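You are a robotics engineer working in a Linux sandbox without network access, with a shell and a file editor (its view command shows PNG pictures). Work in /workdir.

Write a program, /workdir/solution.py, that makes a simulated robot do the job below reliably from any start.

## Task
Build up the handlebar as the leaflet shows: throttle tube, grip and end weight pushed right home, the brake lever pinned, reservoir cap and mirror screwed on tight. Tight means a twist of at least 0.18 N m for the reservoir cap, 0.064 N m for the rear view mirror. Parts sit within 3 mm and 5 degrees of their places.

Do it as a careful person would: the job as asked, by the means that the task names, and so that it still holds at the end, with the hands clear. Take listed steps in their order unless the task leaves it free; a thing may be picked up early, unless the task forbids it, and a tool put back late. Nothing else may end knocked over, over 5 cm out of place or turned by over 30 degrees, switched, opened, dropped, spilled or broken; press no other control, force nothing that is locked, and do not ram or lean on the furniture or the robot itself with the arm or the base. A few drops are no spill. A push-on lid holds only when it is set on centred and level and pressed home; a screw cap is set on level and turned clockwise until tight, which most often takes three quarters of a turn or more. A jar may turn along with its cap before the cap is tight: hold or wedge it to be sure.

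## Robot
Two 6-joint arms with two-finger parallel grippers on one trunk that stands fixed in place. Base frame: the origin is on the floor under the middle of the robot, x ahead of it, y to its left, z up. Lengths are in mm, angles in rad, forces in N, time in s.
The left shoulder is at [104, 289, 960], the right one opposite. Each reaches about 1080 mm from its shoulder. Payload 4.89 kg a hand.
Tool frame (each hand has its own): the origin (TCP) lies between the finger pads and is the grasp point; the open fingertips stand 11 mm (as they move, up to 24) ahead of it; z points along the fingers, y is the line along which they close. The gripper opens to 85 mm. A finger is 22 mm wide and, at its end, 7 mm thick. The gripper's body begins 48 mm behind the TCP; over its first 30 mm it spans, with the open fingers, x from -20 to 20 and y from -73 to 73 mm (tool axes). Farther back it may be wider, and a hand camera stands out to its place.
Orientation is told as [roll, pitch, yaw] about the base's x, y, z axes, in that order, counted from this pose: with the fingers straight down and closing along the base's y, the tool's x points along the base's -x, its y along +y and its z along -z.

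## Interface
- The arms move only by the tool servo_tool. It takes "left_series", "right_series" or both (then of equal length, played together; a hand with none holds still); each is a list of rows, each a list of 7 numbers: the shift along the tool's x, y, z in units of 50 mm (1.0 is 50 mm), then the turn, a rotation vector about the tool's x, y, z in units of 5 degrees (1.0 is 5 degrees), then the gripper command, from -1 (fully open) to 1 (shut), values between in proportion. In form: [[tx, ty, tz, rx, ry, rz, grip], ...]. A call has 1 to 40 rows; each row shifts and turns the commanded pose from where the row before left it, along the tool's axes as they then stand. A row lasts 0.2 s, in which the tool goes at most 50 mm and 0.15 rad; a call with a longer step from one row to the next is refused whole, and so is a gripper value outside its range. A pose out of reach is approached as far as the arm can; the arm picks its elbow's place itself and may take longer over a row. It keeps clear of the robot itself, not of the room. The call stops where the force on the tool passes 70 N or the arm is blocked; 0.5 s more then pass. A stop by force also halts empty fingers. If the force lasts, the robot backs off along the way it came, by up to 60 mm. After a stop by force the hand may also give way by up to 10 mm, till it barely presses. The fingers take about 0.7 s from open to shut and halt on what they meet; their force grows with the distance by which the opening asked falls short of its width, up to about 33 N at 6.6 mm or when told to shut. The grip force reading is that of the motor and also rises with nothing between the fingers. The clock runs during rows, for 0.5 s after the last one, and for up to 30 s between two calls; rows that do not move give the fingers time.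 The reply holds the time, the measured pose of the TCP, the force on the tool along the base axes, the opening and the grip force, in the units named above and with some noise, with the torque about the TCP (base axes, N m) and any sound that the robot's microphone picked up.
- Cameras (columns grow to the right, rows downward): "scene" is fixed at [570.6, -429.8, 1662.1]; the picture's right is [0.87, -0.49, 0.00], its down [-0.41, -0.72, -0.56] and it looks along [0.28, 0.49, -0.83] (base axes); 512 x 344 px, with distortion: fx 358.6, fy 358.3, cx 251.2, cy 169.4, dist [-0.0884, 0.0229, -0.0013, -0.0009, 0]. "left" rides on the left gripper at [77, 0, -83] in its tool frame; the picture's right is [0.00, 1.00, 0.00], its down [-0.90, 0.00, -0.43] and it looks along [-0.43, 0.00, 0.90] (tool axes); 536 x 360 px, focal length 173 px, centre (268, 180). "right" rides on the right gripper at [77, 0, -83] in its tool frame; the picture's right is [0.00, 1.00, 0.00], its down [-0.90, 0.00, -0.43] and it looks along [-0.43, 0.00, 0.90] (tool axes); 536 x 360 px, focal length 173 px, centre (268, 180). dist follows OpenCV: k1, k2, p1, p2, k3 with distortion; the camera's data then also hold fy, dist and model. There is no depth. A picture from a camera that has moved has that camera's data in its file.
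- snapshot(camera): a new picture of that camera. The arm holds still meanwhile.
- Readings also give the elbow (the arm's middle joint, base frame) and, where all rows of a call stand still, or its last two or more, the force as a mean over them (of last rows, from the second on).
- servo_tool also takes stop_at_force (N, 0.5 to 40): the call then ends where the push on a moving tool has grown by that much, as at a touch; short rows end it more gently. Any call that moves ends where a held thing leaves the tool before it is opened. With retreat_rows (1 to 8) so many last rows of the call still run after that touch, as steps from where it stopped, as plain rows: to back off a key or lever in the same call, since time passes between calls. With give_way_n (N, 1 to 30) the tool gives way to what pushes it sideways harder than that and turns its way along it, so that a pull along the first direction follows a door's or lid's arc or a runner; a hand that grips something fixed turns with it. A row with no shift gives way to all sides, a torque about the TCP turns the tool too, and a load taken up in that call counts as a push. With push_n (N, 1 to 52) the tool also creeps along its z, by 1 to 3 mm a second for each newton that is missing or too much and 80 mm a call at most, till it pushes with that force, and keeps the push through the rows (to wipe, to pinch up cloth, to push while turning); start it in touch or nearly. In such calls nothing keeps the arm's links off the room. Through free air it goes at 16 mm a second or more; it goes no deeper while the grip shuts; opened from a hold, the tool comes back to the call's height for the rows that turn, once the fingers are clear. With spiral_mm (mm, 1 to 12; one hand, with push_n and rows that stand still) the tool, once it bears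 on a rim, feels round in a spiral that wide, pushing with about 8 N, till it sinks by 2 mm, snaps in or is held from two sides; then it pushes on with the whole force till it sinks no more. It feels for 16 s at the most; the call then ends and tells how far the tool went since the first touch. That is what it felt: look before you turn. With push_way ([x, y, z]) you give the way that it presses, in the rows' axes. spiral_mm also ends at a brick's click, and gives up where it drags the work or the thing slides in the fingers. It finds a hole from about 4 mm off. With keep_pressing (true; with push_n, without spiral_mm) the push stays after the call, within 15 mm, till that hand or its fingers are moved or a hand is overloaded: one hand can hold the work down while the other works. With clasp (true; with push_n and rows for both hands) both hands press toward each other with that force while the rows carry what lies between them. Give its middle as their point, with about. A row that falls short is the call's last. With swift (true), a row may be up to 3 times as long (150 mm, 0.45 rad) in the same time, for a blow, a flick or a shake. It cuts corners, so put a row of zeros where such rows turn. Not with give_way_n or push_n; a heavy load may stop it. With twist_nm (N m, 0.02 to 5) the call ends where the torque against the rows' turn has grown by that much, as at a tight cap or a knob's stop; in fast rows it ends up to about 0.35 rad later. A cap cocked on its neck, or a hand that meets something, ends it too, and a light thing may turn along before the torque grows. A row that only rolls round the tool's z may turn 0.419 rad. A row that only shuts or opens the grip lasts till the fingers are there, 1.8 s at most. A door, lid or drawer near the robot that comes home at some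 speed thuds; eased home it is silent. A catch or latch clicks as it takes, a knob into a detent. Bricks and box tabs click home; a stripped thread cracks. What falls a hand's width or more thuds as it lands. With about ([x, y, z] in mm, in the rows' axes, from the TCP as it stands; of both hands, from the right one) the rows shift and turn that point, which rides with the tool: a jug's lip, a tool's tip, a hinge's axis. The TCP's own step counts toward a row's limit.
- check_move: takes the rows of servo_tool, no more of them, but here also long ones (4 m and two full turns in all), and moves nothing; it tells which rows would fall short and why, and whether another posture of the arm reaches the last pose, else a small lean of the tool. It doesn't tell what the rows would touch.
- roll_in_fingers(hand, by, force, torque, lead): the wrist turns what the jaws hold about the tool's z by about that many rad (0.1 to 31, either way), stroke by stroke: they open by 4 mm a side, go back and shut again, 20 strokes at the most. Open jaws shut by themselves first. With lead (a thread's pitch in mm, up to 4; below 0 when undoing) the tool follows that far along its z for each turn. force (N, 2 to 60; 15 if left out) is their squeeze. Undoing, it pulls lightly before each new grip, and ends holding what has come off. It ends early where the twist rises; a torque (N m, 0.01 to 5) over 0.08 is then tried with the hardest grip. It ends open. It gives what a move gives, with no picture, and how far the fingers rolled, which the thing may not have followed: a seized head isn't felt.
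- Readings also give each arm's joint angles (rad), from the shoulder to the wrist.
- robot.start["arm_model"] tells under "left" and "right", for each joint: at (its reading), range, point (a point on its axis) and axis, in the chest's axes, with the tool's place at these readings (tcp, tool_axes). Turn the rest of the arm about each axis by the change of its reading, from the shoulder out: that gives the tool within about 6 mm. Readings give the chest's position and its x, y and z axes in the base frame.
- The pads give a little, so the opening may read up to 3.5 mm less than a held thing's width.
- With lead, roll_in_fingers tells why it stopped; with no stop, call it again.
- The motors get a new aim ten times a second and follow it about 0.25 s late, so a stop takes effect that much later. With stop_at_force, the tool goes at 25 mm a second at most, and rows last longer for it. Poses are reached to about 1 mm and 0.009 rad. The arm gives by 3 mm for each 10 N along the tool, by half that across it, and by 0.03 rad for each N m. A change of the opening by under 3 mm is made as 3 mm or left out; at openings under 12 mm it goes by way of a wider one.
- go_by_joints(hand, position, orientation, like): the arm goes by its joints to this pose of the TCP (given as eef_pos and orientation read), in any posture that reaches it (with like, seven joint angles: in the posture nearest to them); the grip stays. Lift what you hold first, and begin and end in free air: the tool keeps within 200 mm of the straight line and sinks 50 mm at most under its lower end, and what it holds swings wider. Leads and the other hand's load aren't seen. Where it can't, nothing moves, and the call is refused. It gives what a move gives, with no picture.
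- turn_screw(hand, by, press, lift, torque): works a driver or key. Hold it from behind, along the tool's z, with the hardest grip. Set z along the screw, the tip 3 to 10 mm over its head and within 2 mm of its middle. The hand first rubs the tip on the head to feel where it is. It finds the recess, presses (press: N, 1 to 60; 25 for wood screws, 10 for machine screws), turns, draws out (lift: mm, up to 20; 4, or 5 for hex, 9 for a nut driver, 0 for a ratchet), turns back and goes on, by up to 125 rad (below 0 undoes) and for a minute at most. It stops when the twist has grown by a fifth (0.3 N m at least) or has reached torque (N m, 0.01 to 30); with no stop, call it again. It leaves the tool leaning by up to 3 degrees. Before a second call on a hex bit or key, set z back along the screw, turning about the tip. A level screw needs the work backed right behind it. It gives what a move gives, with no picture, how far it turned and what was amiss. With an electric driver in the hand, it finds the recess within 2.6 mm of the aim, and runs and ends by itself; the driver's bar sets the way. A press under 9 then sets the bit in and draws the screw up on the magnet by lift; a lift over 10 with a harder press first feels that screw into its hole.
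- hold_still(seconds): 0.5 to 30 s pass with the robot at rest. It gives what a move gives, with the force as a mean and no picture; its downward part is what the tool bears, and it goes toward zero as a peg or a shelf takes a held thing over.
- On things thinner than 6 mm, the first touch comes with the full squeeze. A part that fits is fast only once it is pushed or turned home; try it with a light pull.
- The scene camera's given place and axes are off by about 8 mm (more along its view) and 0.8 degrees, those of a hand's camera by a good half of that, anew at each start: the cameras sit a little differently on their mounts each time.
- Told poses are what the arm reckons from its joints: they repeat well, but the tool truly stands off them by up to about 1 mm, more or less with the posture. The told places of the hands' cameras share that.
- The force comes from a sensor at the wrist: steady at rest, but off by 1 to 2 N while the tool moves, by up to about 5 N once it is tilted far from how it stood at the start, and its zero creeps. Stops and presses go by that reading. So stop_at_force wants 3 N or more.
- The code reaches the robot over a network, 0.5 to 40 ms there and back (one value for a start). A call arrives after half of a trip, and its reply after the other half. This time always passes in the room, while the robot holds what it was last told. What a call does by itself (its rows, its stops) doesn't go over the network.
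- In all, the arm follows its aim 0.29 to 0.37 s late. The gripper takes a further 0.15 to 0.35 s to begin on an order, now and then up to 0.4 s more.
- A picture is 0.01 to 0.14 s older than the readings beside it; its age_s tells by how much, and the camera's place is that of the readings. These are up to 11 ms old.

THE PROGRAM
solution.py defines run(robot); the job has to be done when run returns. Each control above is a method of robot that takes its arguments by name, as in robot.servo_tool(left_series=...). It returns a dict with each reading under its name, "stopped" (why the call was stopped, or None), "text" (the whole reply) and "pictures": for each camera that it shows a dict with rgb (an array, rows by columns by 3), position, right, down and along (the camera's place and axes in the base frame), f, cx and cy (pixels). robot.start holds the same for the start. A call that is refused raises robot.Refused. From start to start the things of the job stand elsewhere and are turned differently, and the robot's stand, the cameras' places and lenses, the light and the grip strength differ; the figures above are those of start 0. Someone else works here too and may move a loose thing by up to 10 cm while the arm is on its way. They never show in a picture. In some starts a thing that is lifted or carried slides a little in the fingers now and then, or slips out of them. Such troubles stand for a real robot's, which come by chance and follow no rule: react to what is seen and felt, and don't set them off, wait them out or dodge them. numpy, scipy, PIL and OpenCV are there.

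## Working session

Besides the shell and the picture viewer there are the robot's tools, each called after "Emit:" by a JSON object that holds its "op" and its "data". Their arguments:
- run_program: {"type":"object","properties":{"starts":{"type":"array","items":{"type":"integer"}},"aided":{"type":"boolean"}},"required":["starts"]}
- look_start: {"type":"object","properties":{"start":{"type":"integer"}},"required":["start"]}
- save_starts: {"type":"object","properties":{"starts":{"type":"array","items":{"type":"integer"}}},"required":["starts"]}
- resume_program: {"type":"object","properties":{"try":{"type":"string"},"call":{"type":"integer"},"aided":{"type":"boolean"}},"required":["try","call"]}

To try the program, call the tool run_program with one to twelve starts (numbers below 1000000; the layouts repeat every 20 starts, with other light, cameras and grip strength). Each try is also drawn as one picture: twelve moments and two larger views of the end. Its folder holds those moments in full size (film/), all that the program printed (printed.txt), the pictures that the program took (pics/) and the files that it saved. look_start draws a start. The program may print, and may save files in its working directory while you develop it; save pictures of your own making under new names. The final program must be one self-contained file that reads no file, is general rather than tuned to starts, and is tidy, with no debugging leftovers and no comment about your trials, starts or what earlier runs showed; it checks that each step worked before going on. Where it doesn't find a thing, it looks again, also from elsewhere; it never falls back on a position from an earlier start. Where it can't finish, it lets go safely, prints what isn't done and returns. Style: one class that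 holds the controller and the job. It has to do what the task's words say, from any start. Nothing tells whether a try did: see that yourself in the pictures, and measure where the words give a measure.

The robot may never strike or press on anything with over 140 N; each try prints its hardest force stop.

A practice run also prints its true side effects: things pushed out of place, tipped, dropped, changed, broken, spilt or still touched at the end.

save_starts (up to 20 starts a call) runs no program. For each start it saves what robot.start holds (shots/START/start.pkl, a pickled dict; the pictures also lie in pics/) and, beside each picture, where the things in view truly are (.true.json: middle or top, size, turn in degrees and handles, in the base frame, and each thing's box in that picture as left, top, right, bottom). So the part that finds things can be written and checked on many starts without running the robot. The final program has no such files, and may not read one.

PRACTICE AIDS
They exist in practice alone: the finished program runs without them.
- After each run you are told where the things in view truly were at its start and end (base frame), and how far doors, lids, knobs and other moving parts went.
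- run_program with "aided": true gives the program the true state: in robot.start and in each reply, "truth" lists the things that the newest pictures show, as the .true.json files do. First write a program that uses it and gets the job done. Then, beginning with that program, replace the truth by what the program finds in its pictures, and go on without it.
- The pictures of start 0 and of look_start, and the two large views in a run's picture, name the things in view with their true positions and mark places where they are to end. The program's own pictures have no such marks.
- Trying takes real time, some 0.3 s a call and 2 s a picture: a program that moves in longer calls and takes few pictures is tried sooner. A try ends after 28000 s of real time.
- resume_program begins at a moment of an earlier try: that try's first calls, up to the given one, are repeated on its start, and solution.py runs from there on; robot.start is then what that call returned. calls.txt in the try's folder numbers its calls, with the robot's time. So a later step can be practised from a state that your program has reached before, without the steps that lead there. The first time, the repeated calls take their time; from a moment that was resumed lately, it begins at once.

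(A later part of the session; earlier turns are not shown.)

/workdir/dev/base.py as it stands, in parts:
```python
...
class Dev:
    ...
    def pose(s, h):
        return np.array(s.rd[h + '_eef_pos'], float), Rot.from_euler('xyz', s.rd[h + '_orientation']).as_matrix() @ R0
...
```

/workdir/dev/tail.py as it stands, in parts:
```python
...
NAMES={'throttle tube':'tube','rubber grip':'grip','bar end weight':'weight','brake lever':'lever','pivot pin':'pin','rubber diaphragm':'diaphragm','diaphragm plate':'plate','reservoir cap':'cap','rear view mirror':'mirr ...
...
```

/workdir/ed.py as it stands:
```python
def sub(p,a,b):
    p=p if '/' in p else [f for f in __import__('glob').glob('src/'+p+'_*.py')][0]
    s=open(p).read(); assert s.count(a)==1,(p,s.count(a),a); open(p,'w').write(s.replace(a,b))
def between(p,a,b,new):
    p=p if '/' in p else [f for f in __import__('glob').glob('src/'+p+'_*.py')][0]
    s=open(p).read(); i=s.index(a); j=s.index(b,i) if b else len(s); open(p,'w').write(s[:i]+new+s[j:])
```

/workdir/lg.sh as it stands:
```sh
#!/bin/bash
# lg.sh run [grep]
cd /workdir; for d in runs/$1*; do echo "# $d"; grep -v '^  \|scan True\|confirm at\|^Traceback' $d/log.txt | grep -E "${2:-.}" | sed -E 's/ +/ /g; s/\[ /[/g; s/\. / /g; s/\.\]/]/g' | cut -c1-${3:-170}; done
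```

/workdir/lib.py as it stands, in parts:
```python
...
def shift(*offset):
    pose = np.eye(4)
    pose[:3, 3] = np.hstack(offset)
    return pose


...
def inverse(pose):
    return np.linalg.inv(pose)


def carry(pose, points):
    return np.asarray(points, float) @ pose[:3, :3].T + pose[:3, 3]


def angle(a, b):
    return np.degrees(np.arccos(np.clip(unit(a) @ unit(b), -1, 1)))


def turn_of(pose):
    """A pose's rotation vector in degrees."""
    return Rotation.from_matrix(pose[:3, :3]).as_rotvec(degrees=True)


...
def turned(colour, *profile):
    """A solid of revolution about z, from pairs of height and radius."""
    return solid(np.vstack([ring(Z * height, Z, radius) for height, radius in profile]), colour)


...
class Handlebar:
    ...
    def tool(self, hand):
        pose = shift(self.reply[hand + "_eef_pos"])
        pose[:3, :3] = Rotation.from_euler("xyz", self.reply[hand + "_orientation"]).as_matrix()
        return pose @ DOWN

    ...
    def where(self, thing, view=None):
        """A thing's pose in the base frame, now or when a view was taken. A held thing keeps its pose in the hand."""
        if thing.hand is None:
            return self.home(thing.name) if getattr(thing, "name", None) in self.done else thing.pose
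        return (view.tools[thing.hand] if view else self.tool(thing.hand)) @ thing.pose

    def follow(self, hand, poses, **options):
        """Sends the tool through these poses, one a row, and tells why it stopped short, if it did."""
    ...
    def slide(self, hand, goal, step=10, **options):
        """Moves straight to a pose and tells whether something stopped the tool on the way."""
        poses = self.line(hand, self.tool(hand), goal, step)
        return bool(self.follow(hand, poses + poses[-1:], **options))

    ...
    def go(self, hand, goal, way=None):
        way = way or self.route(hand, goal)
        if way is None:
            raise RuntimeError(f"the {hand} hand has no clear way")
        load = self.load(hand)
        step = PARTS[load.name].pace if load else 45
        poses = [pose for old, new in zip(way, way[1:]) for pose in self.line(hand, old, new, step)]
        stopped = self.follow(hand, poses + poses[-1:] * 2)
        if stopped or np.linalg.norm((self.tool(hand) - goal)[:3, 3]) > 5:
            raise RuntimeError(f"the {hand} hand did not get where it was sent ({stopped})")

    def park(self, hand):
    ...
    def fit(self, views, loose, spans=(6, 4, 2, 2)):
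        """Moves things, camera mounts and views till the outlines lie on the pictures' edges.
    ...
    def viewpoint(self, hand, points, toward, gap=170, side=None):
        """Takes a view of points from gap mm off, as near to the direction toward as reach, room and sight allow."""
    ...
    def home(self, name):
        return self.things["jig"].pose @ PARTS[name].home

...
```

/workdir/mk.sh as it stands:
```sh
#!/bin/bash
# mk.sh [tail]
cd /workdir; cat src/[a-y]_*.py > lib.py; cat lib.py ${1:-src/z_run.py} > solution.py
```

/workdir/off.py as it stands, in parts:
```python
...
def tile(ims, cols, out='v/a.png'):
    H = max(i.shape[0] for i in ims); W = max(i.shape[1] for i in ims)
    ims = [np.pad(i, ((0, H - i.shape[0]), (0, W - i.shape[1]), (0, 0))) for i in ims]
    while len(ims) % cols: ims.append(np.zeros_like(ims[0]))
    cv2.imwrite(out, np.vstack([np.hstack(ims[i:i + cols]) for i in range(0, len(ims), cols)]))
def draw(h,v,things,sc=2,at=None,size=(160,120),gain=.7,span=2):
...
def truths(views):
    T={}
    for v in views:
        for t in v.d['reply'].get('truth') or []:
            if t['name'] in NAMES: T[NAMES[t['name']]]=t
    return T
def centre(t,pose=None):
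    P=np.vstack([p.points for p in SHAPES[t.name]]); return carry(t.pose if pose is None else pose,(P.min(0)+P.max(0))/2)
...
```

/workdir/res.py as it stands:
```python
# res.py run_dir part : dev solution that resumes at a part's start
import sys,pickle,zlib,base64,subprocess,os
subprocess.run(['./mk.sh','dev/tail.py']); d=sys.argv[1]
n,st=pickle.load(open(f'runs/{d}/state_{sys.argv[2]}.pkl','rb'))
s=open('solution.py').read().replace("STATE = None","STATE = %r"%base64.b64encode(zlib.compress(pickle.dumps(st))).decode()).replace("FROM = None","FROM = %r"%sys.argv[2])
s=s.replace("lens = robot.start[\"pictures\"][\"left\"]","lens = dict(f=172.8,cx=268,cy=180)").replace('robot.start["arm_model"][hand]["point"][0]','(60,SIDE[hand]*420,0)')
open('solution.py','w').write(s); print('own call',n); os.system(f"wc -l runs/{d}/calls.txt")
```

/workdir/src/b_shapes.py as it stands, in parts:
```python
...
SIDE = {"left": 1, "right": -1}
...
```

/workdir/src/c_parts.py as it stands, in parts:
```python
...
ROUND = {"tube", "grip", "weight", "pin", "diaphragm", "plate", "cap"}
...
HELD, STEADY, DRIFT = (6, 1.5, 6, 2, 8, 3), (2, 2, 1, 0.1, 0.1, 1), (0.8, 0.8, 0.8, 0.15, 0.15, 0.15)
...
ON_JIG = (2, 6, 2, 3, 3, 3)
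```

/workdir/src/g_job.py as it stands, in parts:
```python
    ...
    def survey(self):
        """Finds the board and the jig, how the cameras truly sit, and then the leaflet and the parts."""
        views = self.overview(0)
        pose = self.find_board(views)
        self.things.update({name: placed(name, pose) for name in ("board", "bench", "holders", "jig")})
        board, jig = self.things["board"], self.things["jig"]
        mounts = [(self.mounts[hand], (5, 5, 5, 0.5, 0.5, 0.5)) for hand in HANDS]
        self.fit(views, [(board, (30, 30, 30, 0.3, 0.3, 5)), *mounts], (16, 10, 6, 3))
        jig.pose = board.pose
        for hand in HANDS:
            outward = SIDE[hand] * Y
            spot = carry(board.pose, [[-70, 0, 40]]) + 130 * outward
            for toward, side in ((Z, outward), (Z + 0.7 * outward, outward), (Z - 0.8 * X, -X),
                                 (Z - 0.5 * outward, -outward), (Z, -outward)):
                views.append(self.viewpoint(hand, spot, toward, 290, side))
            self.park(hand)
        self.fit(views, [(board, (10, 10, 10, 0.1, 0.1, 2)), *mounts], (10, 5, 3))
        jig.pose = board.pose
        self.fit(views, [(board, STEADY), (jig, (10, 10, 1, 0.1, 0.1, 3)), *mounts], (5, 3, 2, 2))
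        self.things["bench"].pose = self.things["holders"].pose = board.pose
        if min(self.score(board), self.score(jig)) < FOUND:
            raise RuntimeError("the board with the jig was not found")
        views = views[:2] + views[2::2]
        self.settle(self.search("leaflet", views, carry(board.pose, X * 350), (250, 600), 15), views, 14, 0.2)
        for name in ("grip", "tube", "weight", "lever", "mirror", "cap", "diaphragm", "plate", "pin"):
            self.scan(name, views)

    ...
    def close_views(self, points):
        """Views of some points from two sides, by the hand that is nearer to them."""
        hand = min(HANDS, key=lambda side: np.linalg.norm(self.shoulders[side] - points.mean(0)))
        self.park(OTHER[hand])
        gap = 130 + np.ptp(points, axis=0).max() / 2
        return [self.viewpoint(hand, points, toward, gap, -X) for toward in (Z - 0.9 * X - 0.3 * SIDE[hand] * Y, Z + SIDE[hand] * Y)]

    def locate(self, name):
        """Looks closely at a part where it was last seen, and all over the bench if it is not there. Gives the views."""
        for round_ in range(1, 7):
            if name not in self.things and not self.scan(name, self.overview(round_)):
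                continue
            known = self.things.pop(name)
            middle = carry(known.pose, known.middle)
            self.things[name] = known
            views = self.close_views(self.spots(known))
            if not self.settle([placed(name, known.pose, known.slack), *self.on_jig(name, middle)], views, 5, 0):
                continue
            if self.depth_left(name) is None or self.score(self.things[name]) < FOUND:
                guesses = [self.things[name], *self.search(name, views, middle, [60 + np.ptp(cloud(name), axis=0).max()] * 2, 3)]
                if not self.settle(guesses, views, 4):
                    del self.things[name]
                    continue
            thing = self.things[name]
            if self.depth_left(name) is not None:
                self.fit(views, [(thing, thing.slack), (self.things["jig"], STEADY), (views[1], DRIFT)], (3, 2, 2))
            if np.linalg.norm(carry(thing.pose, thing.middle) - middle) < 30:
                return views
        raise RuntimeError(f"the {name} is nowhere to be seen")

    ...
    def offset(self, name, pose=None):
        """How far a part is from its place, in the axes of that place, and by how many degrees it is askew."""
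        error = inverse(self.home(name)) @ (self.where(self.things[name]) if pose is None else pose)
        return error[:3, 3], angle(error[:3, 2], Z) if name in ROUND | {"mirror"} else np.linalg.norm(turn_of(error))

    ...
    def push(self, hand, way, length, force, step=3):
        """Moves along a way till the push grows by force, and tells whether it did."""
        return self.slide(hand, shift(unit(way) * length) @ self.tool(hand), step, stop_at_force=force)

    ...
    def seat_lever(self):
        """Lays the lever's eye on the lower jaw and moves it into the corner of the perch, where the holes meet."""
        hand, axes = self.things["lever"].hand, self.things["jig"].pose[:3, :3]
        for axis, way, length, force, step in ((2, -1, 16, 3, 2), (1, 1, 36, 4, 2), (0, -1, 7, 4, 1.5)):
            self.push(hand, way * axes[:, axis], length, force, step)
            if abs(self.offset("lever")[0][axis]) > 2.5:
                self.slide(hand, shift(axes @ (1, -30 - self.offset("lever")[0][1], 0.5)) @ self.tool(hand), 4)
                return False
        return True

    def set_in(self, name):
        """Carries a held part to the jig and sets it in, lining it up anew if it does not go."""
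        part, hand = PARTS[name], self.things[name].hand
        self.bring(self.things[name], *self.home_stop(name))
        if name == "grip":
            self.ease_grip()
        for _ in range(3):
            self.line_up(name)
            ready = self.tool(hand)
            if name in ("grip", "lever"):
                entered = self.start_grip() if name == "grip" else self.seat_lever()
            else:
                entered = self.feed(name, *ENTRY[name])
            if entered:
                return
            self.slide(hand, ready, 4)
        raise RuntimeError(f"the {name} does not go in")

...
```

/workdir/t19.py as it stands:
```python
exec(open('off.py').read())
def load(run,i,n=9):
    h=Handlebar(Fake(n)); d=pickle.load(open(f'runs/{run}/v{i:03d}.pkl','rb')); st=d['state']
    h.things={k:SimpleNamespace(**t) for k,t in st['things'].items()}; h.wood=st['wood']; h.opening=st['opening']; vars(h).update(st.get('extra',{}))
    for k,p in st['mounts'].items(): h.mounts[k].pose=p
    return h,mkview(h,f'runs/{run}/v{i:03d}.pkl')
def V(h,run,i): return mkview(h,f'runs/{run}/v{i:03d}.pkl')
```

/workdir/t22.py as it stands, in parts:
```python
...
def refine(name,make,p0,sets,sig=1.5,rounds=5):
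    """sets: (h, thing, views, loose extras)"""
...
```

```bash
cd /workdir && cat > /tmp/e.py <<'EOF'
from ed import *
sub('g','''        return [self.viewpoint(hand, points, toward, gap, -X) for toward in (Z - 0.9 * X - 0.3 * SIDE[hand] * Y, Z + SIDE[hand] * Y)]''',
'''        outward = SIDE[hand] * Y
        return [self.viewpoint(hand, points, toward, gap, -X) for toward in (Z - 0.9 * X - 0.3 * outward, Z + 0.2 * X, Z + outward)]''')
sub('g','"""Views of some points from two sides,','"""Views of some points from three sides,')
sub('g','''(self.things["jig"], STEADY), (views[1], DRIFT)], (3, 2, 2))''','''(self.things["jig"], STEADY), *((view, DRIFT) for view in views[1:])], (3, 2, 2))''')
sub('g','''        return error[:3, 3], angle(error[:3, 2], Z) if name in ROUND | {"mirror"} else np.linalg.norm(turn_of(error))''',
'''        return error[:3, 3], angle(error[:3, 1], Y) if name == "lever" else angle(error[:3, 2], Z)''')
between('g','''        for axis, way, length, force, step in ((2, -1, 16''','''    def set_in''','''        for axis, way, force in ((2, -1, 3), (1, 1, 7), (0, -1, 4)):
            for _ in range(2):
                self.push(hand, way * axes[:, axis], abs(self.offset("lever")[0][axis]) + 4, force, 2)
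                if way * self.offset("lever")[0][axis] > -1:
                    break
            if abs(self.offset("lever")[0][axis]) > 2.5:
                self.slide(hand, shift(axes @ (1, -30 - self.offset("lever")[0][1], 0.5)) @ self.tool(hand), 4)
                return False
            if axis == 2:
                self.slide(hand, shift(Z * 0.4) @ self.tool(hand))
        return True

''')
sub('d','''        stopped = self.follow(hand, poses + poses[-1:] * 2)
        if stopped or''','''        stopped = self.follow(hand, poses + poses[-1:] * 2)
        if not stopped and 2 < np.linalg.norm((self.tool(hand) - goal)[:3, 3]) < 20:
            stopped = self.slide(hand, goal)
        if stopped or''')
EOF
python3 /tmp/e.py; python3 res.py 035_start9 lever
```

```text
303 runs/035_start9/calls.txt
own call 91
```

Emit:
{"op": "resume_program", "data": {"try": "035_start9", "call": 149, "aided": true}}

```text
start 9: the program ran to its end; ended at 907 s after 348 calls; force stops 0; side effects: bar pin is still touched; picture: runs/040_start9/film.png
truly, at the start (base frame, mm): throttle tube middle [709.0, -288.0, 782.0], turned -39.0 degrees; rubber grip middle [709.0, 200.0, 786.0], turned -119.0 degrees; bar end weight middle [689.0, -126.0, 776.0], turned -93.0 degrees; brake lever middle [911.0, -265.0, 770.0], turned -90.0 degrees; pivot pin middle [974.0, -115.0, 756.0], turned -118.0 degrees; rubber diaphragm middle [777.0, 249.0, 760.0], turned -164.0 degrees; diaphragm plate middle [813.0, 320.0, 759.0], turned 178.0 degrees; reservoir cap middle [869.0, 195.0, 763.0], turned -90.0 degrees; rear view mirror middle [929.0, 265.0, 835.0], turned -90.0 degrees
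truly, at the end (base frame, mm): throttle tube middle [804.0, -82.0, 833.0], turned 156.0 degrees; rubber grip middle [804.0, -85.0, 833.0], turned 0.0 degrees; bar end weight middle [804.0, -144.0, 833.0], turned 90.0 degrees; brake lever middle [854.0, -49.0, 832.0], turned -91.0 degrees; pivot pin middle [842.0, 21.0, 874.0], turned -119.0 degrees; rubber diaphragm middle [777.0, 249.0, 760.0], turned -164.0 degrees; diaphragm plate middle [813.0, 320.0, 759.0], turned 178.0 degrees; reservoir cap middle [869.0, 195.0, 763.0], turned -90.0 degrees; rear view mirror middle [929.0, 265.0, 835.0], turned -90.0 degrees; handlebar middle [819.0, -3.0, 812.0], turned -90.0 degrees; handlebar board middle [804.0, -30.0, 761.0], turned -90.0 degrees; handlebar leaflet middle [1142.0, 18.0, 873.0], turned -79.0 degrees
Trying anew: the pin does not go in.
CRASH   File "solution.py", line 1278, in recover
    self.bring(thing, pose, LIFT)
    ~~~~~~~~~~^^^^^^^^^^^^^^^^^^^
  File "solution.py", line 1067, in bring
    raise RuntimeError(f"the {name} cannot be set in as it lies in the fingers")
RuntimeError: the pin cannot be set in as it lies in the fingers
```

```bash
cd /workdir && ./lg.sh 040 . 170 | grep -v confirm | head -90
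```

```text
# runs/040_start9
[6 v3 338s] lever locate at [107.7 -235.6 15.7] tilt 0 s.68/165,.58/170,.65/153 ERR [0.9 -0.9 -0.6] tilt 0
[14 v6 355s] lever take at [107 -236 16.6] tilt 1 s.68/165,.57/173,.66/154,.80/171,.82/171,.82/164 r w10.8 F[0 1.4 1.4]
[16 v7 357s] lever check_hold at [107.2 -235.9 55.6] tilt 1 s.77/113 r w10.8 F[0.2 0.7 -0.5] ERR [0.4 -1.2 -0.7] tilt 0
[20 v9 364s] lever check_hold off [1.2 -28.4 12.5] 0.5 s.61/114,.50/60 r w10.8 F[0.4 0.8 0 ] ERR [0.4 -1 1.1] tilt 1
[21 v9 368s] lever line_up off [2.2 -30.3 11.9] 0.2 s.61/114,.50/60 r w10.8 F[-0.1 1.2 0.2]
[22 v9 370s] lever push True off [2.4 -30.1 0.8] 0.3 s.61/114,.50/60 r w10.8 F[0.2 1.4 1.2]
[24 v9 376s] lever push True off [3 0.5 0.9] 0.4 s.61/114,.50/60 r w10.8 F[0.2 0.1 0.2]
[25 v9 377s] lever push True off [-0.1 0.5 0.5] 0.0 s.61/114,.50/60 r w10.8 F[1.1 0.8 0.3]
[25 v9 377s] lever seat_lever True off [-0.1 0.5 0.5] 0.0 s.61/114,.50/60 r w10.8 F[1.1 0.8 0.3]
[27 v9 380s] lever let_go off [-0.1 0.5 0.5] 0.0 s.61/114,.50/60
[34 v12 393s] lever locate off [3 0.3 -1.2] 1.3 s.59/137,.67/150,.62/136 ERR [2 -0.6 -0 ] tilt 2
[44 v15 410s] lever take off [1.3 0.3 2 ] 1.8 s.58/136,.60/157,.59/146,.54/121,.49/101,.40/98 l w11.3 F[-0.1 -0.3 1.9]
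[46 v16 412s] lever check_hold off [1.8 -29.8 0 ] 0.6 s.32/95 l w11.3 F[-0.4 0.5 1.5] ERR [0.5 0.6 0.2] tilt 4
[50 v18 420s] lever check_hold off [2.4 -31.1 10.9] 0.1 s.23/120,.54/82 l w11.3 F[-0.3 0.1 0.1] ERR [-0.2 -1.8 -0.1] tilt 2
[54 v20 426s] lever check_hold off [2.1 -29.9 12.7] 0.5 s.28/123,.55/85 l w11.3 F[-0.5 0.2 0.2] ERR [0.5 -1.7 -0.3] tilt 1
[55 v20 429s] lever line_up off [1.9 -30.2 11.2] 0.1 s.28/123,.55/85 l w11.3 F[-0.4 -0.2 0.2]
[56 v20 431s] lever push True off [2 -30.6 -1.3] 0.2 s.28/123,.55/85 l w11.3 F[-0.1 0.6 1.9]
[58 v20 437s] lever push True off [1.6 -0.8 -1.1] 0.2 s.28/123,.55/85 l w11.3 F[-0.5 -1.1 0.8]
[59 v20 438s] lever push True off [-0.2 -0.9 -1.3] 0.4 s.28/123,.55/85 l w11.3 F[0 -0.6 0.7]
[59 v20 438s] lever seat_lever True off [-0.2 -0.9 -1.3] 0.4 s.28/123,.55/85 l w11.3 F[0 -0.6 0.7]
[61 v20 441s] lever let_go off [-0.2 -0.9 -1.3] 0.4 s.28/123,.55/85
[68 v23 454s] lever locate off [3.1 0.2 -1.3] 1.8 s.60/136,.66/153,.60/138 ERR [1.6 -0.8 0 ] tilt 2
[77 v26 470s] lever take off [1.8 0.2 2.6] 2.7 s.52/152,.59/164,.58/145,.56/109,.42/117,.36/115 l w11.3 F[-0.4 0.3 1.8]
[79 v27 472s] lever check_hold off [2.3 -28.8 0.3] 0.5 s.35/98 l w11.3 F[-0.6 0.3 1.2] ERR [0.5 0.5 0.3] tilt 3
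[83 v29 480s] lever check_hold off [2.5 -30.8 10.8] 0.3 s.24/125,.52/85 l w11.3 F[-0.3 0.2 0.2] ERR [0.2 -0.7 0.4] tilt 3
[87 v31 485s] lever check_hold off [2 -30.5 11.7] 0.3 s.27/126,.55/81 l w11.3 F[-0.4 -0.2 0.1] ERR [0.5 -1 0.1] tilt 0
[88 v31 489s] lever line_up off [1.5 -30.7 11.8] 0.3 s.27/126,.55/81 l w11.3 F[-0.6 0.3 0.2]
[89 v31 491s] lever push True off [1.4 -30.2 -1.7] 0.3 s.27/126,.55/81 l w11.3 F[-0.1 0.2 1.3]
[91 v31 497s] lever push True off [1.2 -0.9 -1.6] 0.5 s.27/126,.55/81 l w11.3 F[-0.4 -1.1 0.7]
[92 v31 498s] lever push True off [-0.3 -1.2 -1.7] 0.4 s.27/126,.55/81 l w11.3 F[-0.3 -0.3 1.3]
[92 v31 498s] lever seat_lever True off [-0.3 -1.2 -1.7] 0.4 s.27/126,.55/81 l w11.3 F[-0.3 -0.3 1.3]
[94 v31 502s] lever let_go off [-0.3 -1.2 -1.7] 0.4 s.27/126,.55/81
[101 v34 515s] lever locate off [3.5 0.4 -1.9] 1.8 s.58/136,.67/151,.64/131 ERR [2.3 -0.6 -0.5] tilt 2
[112 v37 533s] lever take off [1.9 0.4 2 ] 2.5 s.55/142,.60/162,.59/147,.50/115,.48/115,.37/104 l w11.3 F[-0.5 -0.1 1.7]
[114 v38 535s] lever check_hold off [2.9 -30.1 0.1] 0.4 s.37/95 l w11.3 F[-0.8 0.5 1.3] ERR [0.5 0.1 -0 ] tilt 3
[118 v40 544s] lever check_hold off [2.4 -31 10.6] 0.2 s.26/121,.52/81 l w11.3 F[-0.3 0.4 0.2] ERR [0.4 -1.6 -0.5] tilt 2
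[122 v42 549s] lever check_hold off [2 -30 12.1] 0.1 s.27/121,.55/82 l w11.3 F[-0.7 0.1 0.2] ERR [0.8 -1.6 -0 ] tilt 1
[123 v42 552s] lever line_up off [1.8 -30 12.2] 0.1 s.27/121,.55/82 l w11.3 F[-0.4 0.3 0.5]
[124 v42 555s] lever push True off [1.9 -30.3 -1 ] 0.3 s.27/121,.55/82 l w11.3 F[-0.3 0.1 1.9]
[126 v42 560s] lever push True off [1.6 -1.2 -1 ] 0.1 s.27/121,.55/82 l w11.3 F[-0.5 -1.1 0.6]
[127 v42 562s] lever push True off [1.5 -1.1 -0.9] 0.1 s.27/121,.55/82 l w11.3 F[-0.5 -1.1 0.8]
[128 v42 563s] lever push True off [0.1 -0.9 -0.9] 0.1 s.27/121,.55/82 l w11.3 F[0.2 -0.3 1.2]
[128 v42 563s] lever seat_lever True off [0.1 -0.9 -0.9] 0.1 s.27/121,.55/82 l w11.3 F[0.2 -0.3 1.2]
[130 v42 567s] lever let_go off [0.1 -0.9 -0.9] 0.1 s.27/121,.55/82
[137 v45 580s] lever locate off [3.4 0.3 -1.9] 1.6 s.59/136,.66/150,.64/130 ERR [2.4 -0.8 -0.5] tilt 2
[147 v48 597s] lever take off [1.2 0.2 2.3] 2.4 s.52/152,.57/167,.57/147,.50/116,.41/113,.41/110 l w11.3 F[-0.3 -0.3 2.1]
[149 v49 599s] lever check_hold off [2.3 -28.8 -0.1] 0.4 s.35/96 l w11.3 F[-0.2 0.9 0.9] ERR [-0.1 0.3 0 ] tilt 2
[153 v51 607s] lever check_hold off [2.5 -30.7 11.7] 0.4 s.28/131,.51/84 l w11.3 F[-0.4 0 0.5] ERR [0 -0.5 -0.2] tilt 3
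[154 v51 610s] lever line_up off [2.4 -30.3 12.1] 0.2 s.28/131,.51/84 l w11.3 F[-0.2 0.4 0.2]
[155 v51 613s] lever push True off [2 -30.1 -2.5] 0.2 s.28/131,.51/84 l w11.3 F[-0.4 0.4 1.5]
[156 v51 614s] lever seat_lever False off [3.1 -30.4 -1.8] 0.2 s.28/131,.51/84 l w11.3 F[-0.2 0.4 0.5]
[160 v53 617s] lever check_hold off [2.3 -29.2 13.5] 1.2 s.29/129,.47/89 l w10.8 F[-0.2 0.5 0.1] ERR [-0.2 0 0.5] tilt 1
[161 v53 620s] lever line_up off [2.7 -29.3 12.6] 0.2 s.29/129,.47/89 l w10.8 F[-0.1 0.1 0.6]
[162 v53 623s] lever push True off [2.5 -29.4 -1.2] 0.2 s.29/129,.47/89 l w10.8 F[-0.2 0.6 1 ]
[164 v53 628s] lever push False off [2.1 1 -0.6] 0.3 s.29/129,.47/89 l w10.8 F[0.7 -5 -1.8]
[165 v53 630s] lever push True off [-0.5 1.2 -0.6] 0.4 s.29/129,.47/89 l w10.8 F[-0.3 -0.6 0.2]
[165 v53 630s] lever seat_lever True off [-0.5 1.2 -0.6] 0.4 s.29/129,.47/89 l w10.8 F[-0.3 -0.6 0.2]
[167 v53 633s] lever let_go off [-0.5 1.2 -0.6] 0.4 s.29/129,.47/89
[174 v56 646s] lever locate off [3 0.2 -1.4] 1.4 s.57/131,.66/147,.62/139 ERR [2.4 -0.6 -0.2] tilt 2
[183 v59 662s] lever take off [2 0.4 4.1] 3.3 s.48/156,.59/166,.54/156,.50/111,.41/109,.35/120 l w11.3 F[-0.3 0 2 ]
[185 v60 664s] lever check_hold off [2.5 -30 0.4] 0.0 s.37/95 l w11.3 F[-0.2 0.5 0.9] ERR [-0.5 0.4 0.4] tilt 2
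[189 v62 672s] lever check_hold off [2.5 -30.7 10.7] 0.1 s.26/119,.51/83 l w11.3 F[-0.4 0.6 0.2] ERR [0.1 -1.1 0.3] tilt 2
[193 v64 676s] lever check_hold off [2.2 -30.7 12.3] 0.4 s.27/117,.55/82 l w11.3 F[-0.1 0.6 0.3] ERR [0.7 -1.6 -0.8] tilt 1
[194 v64 679s] lever line_up off [1.8 -29.9 11.9] 0.4 s.27/117,.55/82 l w11.3 F[0 0.5 0.4]
[195 v64 681s] lever push True off [1.6 -28.9 -1.3] 0.3 s.27/117,.55/82 l w11.3 F[-0.4 0.9 1.6]
[197 v64 687s] lever push True off [1.1 -0.5 -0.5] 0.7 s.27/117,.55/82 l w11.3 F[-0.3 -1.1 0.6]
[198 v64 688s] lever push True off [-0.3 -0.8 -1 ] 0.6 s.27/117,.55/82 l w11.3 F[0.8 0 0.7]
[198 v64 688s] lever seat_lever True off [-0.3 -0.8 -1 ] 0.6 s.27/117,.55/82 l w11.3 F[0.8 0 0.7]
[200 v64 691s] lever let_go off [-0.3 -0.8 -1 ] 0.6 s.27/117,.55/82
[207 v67 704s] lever locate off [3.2 0.4 -1.5] 1.6 s.59/137,.66/152,.62/136 ERR [2 -0.6 -0.2] tilt 2
[210] MISS left [-2.7 -1 -2.5] 16 "time_s: 714.3\nleft_eef_pos: [860.4, 6.5, 897.3]\nleft_orientation: [-0.112, -0.499, -1.295]\nleft_contact_force: [-0.5, 0.6, 1.2]\nlef
[217 v70 722s] lever take off [1.5 0.4 2.4] 2.3 s.53/150,.59/165,.60/143,.51/115,.44/116,.39/108 l w11.3 F[-0.3 0.7 1.6]
[219 v71 723s] lever check_hold off [2.2 -29.2 0.7] 0.3 s.35/99 l w11.3 F[-0.5 0.8 1.5] ERR [-0.4 0.1 0.5] tilt 3
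[223 v73 731s] lever check_hold off [2.7 -30.9 10.7] 0.2 s.28/128,.51/85 l w11.3 F[-0.2 0.3 0.1] ERR [0.6 -0.4 0.5] tilt 2
[224 v73 734s] lever line_up off [1.6 -30.3 12.1] 0.3 s.28/128,.51/85 l w11.3 F[-0.3 0.6 0.5]
[225 v73 737s] lever push True off [0.8 -30 -2 ] 0.3 s.28/128,.51/85 l w11.3 F[-0.1 0.2 2.1]
[227 v73 743s] lever push True off [0.4 0.2 -1.6] 0.3 s.28/128,.51/85 l w11.3 F[0 -0.7 1.3]
[228 v73 744s] lever push True off [-0.9 -0 -1.6] 0.3 s.28/128,.51/85 l w11.3 F[0.2 0 0.5]
[228 v73 744s] lever seat_lever True off [-0.9 -0 -1.6] 0.3 s.28/128,.51/85 l w11.3 F[0.2 0 0.5]
[230 v73 748s] lever let_go off [-0.9 -0 -1.6] 0.3 s.28/128,.51/85
[237 v76 761s] lever locate off [0.7 0.1 0.5] 1.4 s.59/139,.61/138,.61/139 ERR [0.8 -0.6 0.8] tilt 2
== lever cpu 65
[243 v79 769s] pin locate at [170 -85.9 1.1] tilt 0 s.66/27,.75/27,.74/35 ERR [0.3 -1.1 -1.2] tilt 0
[251 v82 782s] pin take at [170.5 -86.3 1.5] tilt 0 s.62/26,.66/25,.75/34,.78/25,.69/31,.62/34 r w13.1 F[0.3 0.3 0.7]
[253 v83 784s] pin check_hold at [176.9 -83.4 37.1] tilt 2 s.88/30 r w13.1 F[0.1 0.2 -0.1] ERR [7.2 2.3 -5.2] tilt 2
[259 v86 797s] pin check_hold off [-5.8 -1.8 36.4] 1.2 s.65/26,.53/29,.53/29 r w13.1 F[0.4 -0.3 0 ] ERR [1.6 0.1 -0.4] tilt 1
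[265 v89 804s] pin check_hold off [1.2 0.2 32.1] 6.9 s.75/31,.35/28,.34/30 r w13.1 F[-0.4 -0.3 0 ] ERR [1.7 0.5 -0.6] tilt 1
[271 v92 811s] pin check_hold off [-0.3 -0 32.2] 0.5 s.68/33,.43/29,.44/29 r w13.1 F[0.1 -0.3 -0.1] ERR [1.4 -0.3 -0.5] tilt 7
[272 v92 813s] pin line_up off [-0.3 -0 32.2] 0.5 s.68/33,.43/29,.44/29 r w13.1 F[0.2 -0.3 0 ]
```

View /workdir/runs/040_start9/film.png

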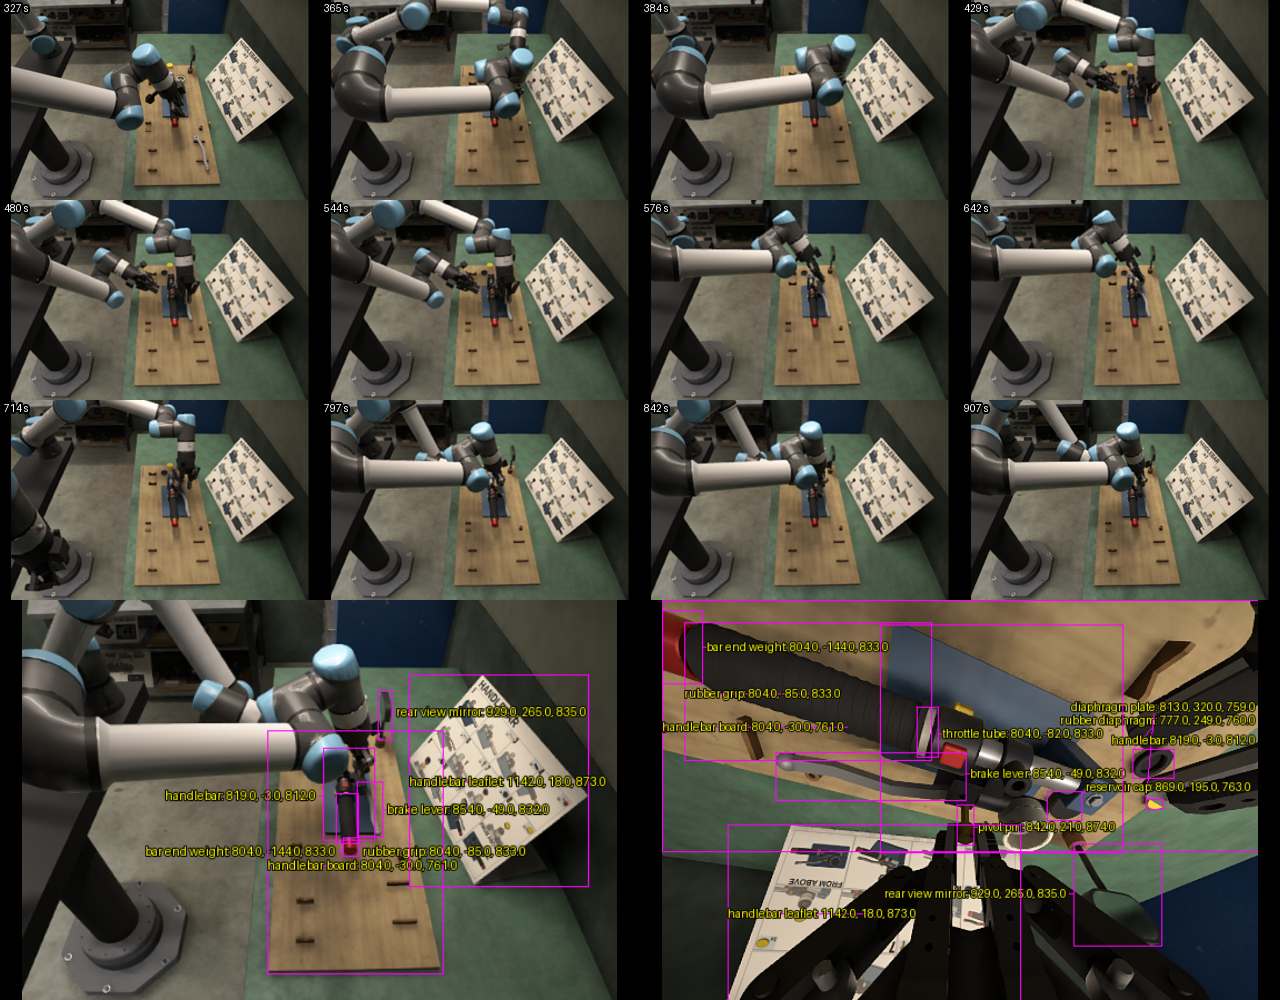

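```bash
cd /workdir && ./lg.sh 040 pin 150 | tail -n +10 | cut -d' ' -f4- | head -24; cat > t23.py <<'EOF'
exec(open('t19.py').read())
R='040_start9'
h,v=load(R,13); vs=[V(h,R,i) for i in (10,11,12)]
h,v=load(R,12); t=h.things['lever']; t.pose=h.home('lever'); vs=[V(h,R,i) for i in (10,11,12)]
h.fit(vs,[(t,ON_JIG)],(4,3,2,2)); print(h.offset('lever'),turn_of(inverse(h.home('lever'))@t.pose),t.scores)
tile([draw(h,v,[t,h.things['jig']],3,carry(h.where(t),(13,-50,0)),(170,200),span=3) for v in vs],3)
EOF
timeout 100 python3 t23.py
```

```text
pin push True off [0 0.9 20 ] 0.5 s.68/33,.43/29,.44/29 r w13.1 F[0.9 -0.2 1.5]
pin push True off [-1.2 0.1 19.9] 0.5 s.68/33,.43/29,.44/29 r w12.9 F[0.4 0.2 1.1]
pin push True off [-0.6 -1 20 ] 0.5 s.68/33,.43/29,.44/29 r w12.9 F[0.3 0 0.9]
pin push True off [0.5 -0.9 19.8] 0.5 s.68/33,.43/29,.44/29 r w12.9 F[0.7 0.1 1.4]
pin push True off [1.4 0.4 18.6] 0.4 s.68/33,.43/29,.44/29 r w12.9 F[0.2 -0.2 -0.2]
pin feed False off [1.4 0.4 18.6] 0.4 s.68/33,.43/29,.44/29 r w12.9 F[0.2 -0.2 -0.2]
pin check_hold off [-0.5 -0.5 32 ] 1.6 s.69/29,.53/28,.44/28 r w12.9 F[0.2 -0.3 -0.3] ERR [1.2 -0.2 -0.7] tilt 7
pin line_up off [-0.4 -0.6 31.6] 0.3 s.69/29,.53/28,.44/28 r w12.9 F[0 -0.4 0.2]
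pin push True off [-0.2 -0.7 19.7] 0.3 s.69/29,.53/28,.44/28 r w12.9 F[0.7 -0.3 1.4]
pin push True off [-0.2 0.5 19.8] 0.3 s.69/29,.53/28,.44/28 r w12.9 F[0.5 -0.4 1.6]
pin push True off [-1.3 0.2 19.9] 0.3 s.69/29,.53/28,.44/28 r w12.9 F[1 0.1 1.1]
pin push True off [-1.4 -1.8 20 ] 0.3 s.69/29,.53/28,.44/28 r w12.9 F[0.7 -0.2 1.2]
pin push True off [0.6 -1.5 19.9] 0.3 s.69/29,.53/28,.44/28 r w12.9 F[0.5 0.2 1.4]
pin push True off [1.5 0.3 17.5] 0.3 s.69/29,.53/28,.44/28 r w12.9 F[0.9 0 -0.5]
pin feed False off [1.5 0.3 17.5] 0.3 s.69/29,.53/28,.44/28 r w12.9 F[0.9 0 -0.5]
pin check_hold off [-2.6 -1.7 31.9] 10.4 s.63/31,.43/27,.49/27 r w12.9 F[0 0 0.1] ERR [2.8 0.7 -1 ] tilt 6
pin check_hold off [0.5 -0.2 33 ] 4.1 s.66/31,.53/28,.52/27 r w12.9 F[-0.2 0.1 0.4] ERR [2.2 0.8 0.1] tilt 4
pin check_hold off [1.4 0.7 29.8] 3.9 s.75/30,.34/28,.39/27 r w12.9 F[0.6 -0.2 0.6] ERR [2.8 1.2 -1.8] tilt 1
pin line_up off [0.6 0.5 32.4] 0.1 s.75/30,.34/28,.39/27 r w12.9 F[0.1 0.1 0.3]
pin push True off [0.9 1.1 18.6] 0.1 s.75/30,.34/28,.39/27 r w12.9 F[0 0.2 1.9]
pin push True off [0.9 2 18.5] 0.1 s.75/30,.34/28,.39/27 r w12.9 F[0.4 0.1 1.8]
pin push True off [-0.6 0.3 18.5] 0.1 s.75/30,.34/28,.39/27 r w12.9 F[0.5 0 1.3]
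pin push True off [0.5 0.4 18.4] 0.1 s.75/30,.34/28,.39/27 r w12.9 F[0.5 0.2 0.8]
pin push True off [1.2 -0.1 18.3] 0.1 s.75/30,.34/28,.39/27 r w12.9 F[0.9 0.2 1.2]
(array([ 2.19,  1.15, -1.63]), np.float64(1.2144206802855362)) [ 0.81  2.63 -0.91] [0.61 0.66 0.64]
```

View /workdir/v/a.png

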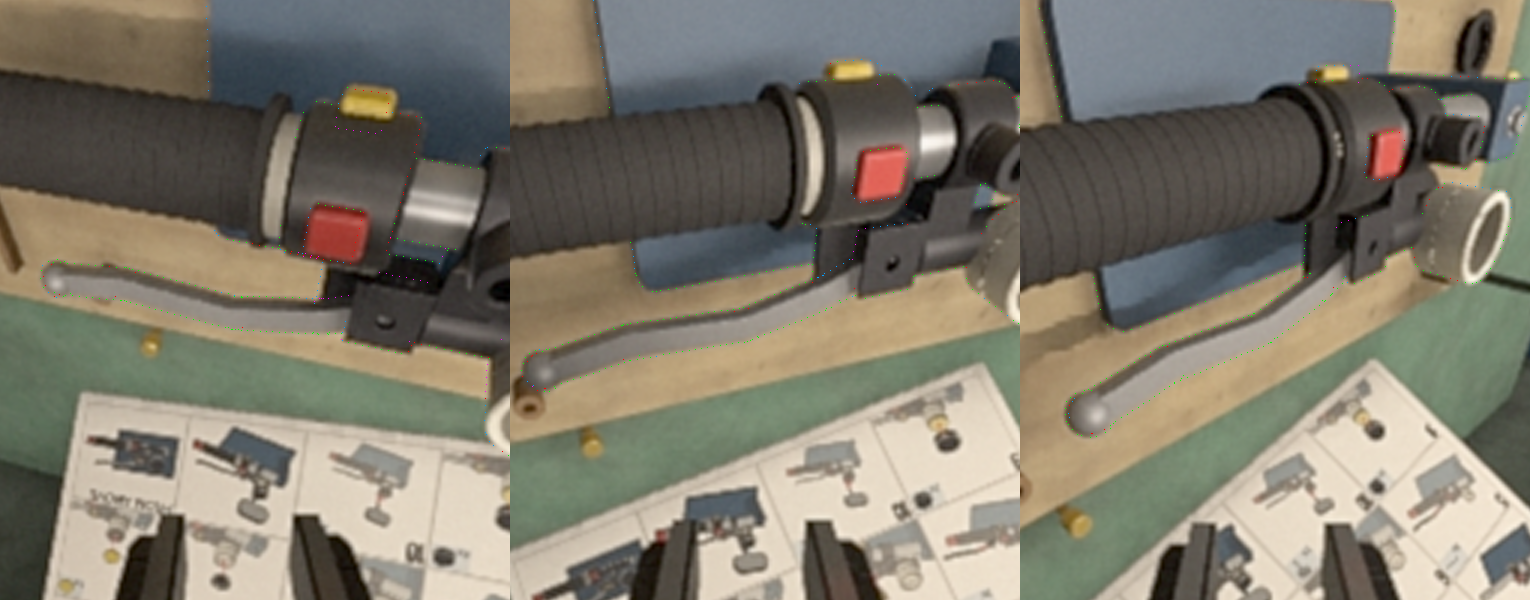

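```bash
cd /workdir && cat > t23.py <<'EOF'
exec(open('t19.py').read())
R='040_start9'; ims=[]
h,v=load(R,83); t=h.things['pin']
h0,_=load(R,82); t0=h0.things['pin']
for i in (77,78,80,82):
    v=V(h0,R,i); ims.append(draw(h0,v,[t0],8,carry(h0.where(t0),(0,0,16)),(48,60),span=3))
v=V(h,R,83); ims.append(draw(h,v,[t],8,carry(h.where(t),(0,0,16)),(48,60),span=3))
h,v=load(R,87); t=h.things['pin']
for i in (84,85,86):
    v=V(h,R,i); ims.append(draw(h,v,[t,h.things['jig']],4,carry(h.where(t,v),(0,0,6)),(96,120),span=3))
tile(ims,4)
EOF
timeout 100 python3 t23.py
```

```text
(no output)
```

View /workdir/v/a.png

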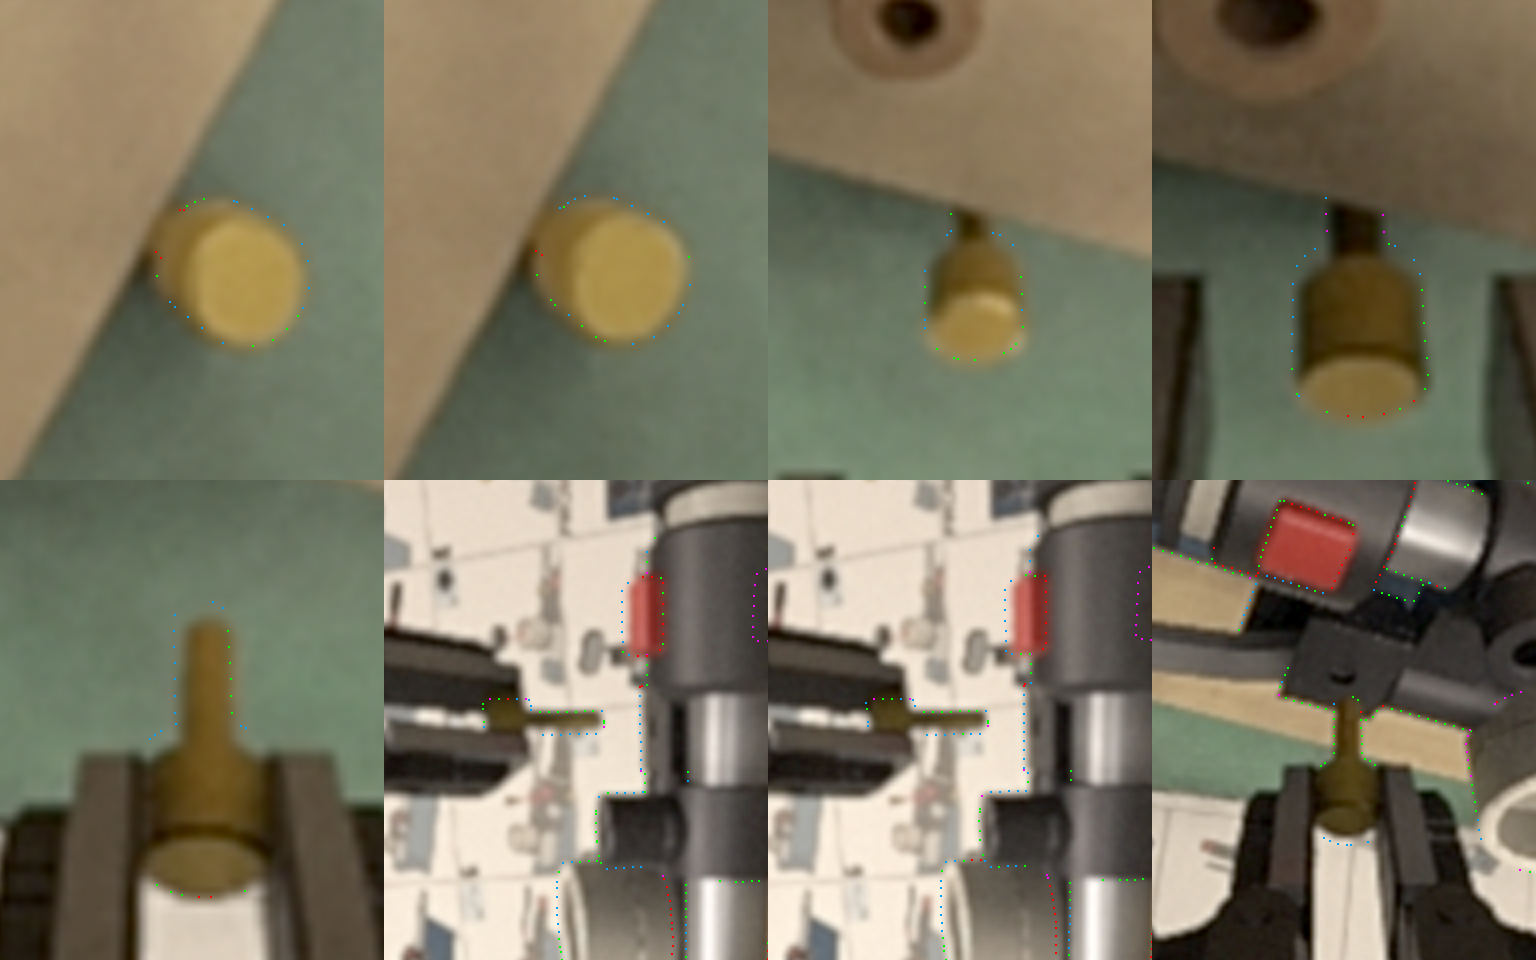

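```bash
cd /workdir && cat > t23.py <<'EOF'
exec(open('t22.py').read())
R='040_start9'
def make(p): return [turned('yellow',(p[0],p[1]),(p[2],p[1])),turned('yellow',(0,p[3]),(p[0],p[3]))]
sets=[]
h,v=load(R,82); t=h.things['pin']; sets.append((h,t,[V(h,R,i) for i in range(77,83)],(3,3,3,.3,.3,1)))
print([ (x['name'],x['size']) for x in v.d['reply']['truth'] if x['name'] in NAMES])
for last,ids in ((87,(83,84,85,86)),(90,(87,88,89)),(93,(90,91,92)),(96,(93,94,95))):
    h,v=load(R,last); sets.append((h,h.things['pin'],[V(h,R,i) for i in ids],HELD))
refine('pin',make,[21,6.4,32,2.5],sets,sig=[1,.5,.3,.5],rounds=6)
for h,t,vs,_ in sets: print(t.pose[:3,3],t.pose[:3,2],t.scores,centre(t,h.where(t,vs[-1]))-truths(vs)['pin']['centre'])
ims=[]
for h,t,vs,_ in sets[1:3]:
    for v in vs[-3:]: ims.append(draw(h,v,[t],8,carry(h.where(t,v),(0,0,16)),(60,60),span=3))
tile(ims,3)
EOF
timeout 100 python3 t23.py
```

```text
[('rubber grip', [44.0, 44.0, 119.0]), ('bar end weight', [30.0, 30.0, 60.0]), ('brake lever', [162.0, 46.0, 16.0]), ('pivot pin', [13.0, 13.0, 32.0]), ('diaphragm plate', [38.0, 38.0, 11.0]), ('reservoir cap', [50.0, 50.0, 18.0]), ('rear view mirror', [96.0, 16.0, 161.0]), ('handlebar board', [720.0, 330.0, 43.0]), ('handlebar leaflet', [420.0, 193.0, 265.0]), ('handlebar', [288.0, 126.0, 116.0])]
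0 0.3 [21.1, 6.0, 31.9, 2.6]
1 0.26 [21.0, 5.9, 31.7, 2.6]
2 0.25 [20.9, 5.9, 31.5, 2.6]
3 0.26 [20.9, 6.0, 31.4, 2.6]
4 0.26 [20.8, 6.0, 31.3, 2.6]
5 0.23 [20.7, 6.0, 31.2, 2.6]
[ 974.32 -115.76  740.36] [-0.01 -0.    1.  ] [0.71 0.76 0.77 0.89 0.82 0.77] [ 0.19 -0.78 -0.04]
[10.97  0.62 43.83] [-0.29 -0.02 -0.96] [0.93 0.68 0.65 0.84] [ 0.29 -0.61 -0.03]
[12.76  0.68 43.33] [-0.37 -0.04 -0.93] [0.49 0.46 0.77] [ 0.43 -0.32  0.2 ]
[12.03  0.6  43.62] [-0.35 -0.03 -0.94] [0.65 0.68 0.83] [ 0.94 -0.71 -0.04]
[12.52  0.27 43.67] [-0.37 -0.02 -0.93] [0.69 0.59 0.75] [ 0.73 -0.74 -0.46]
```

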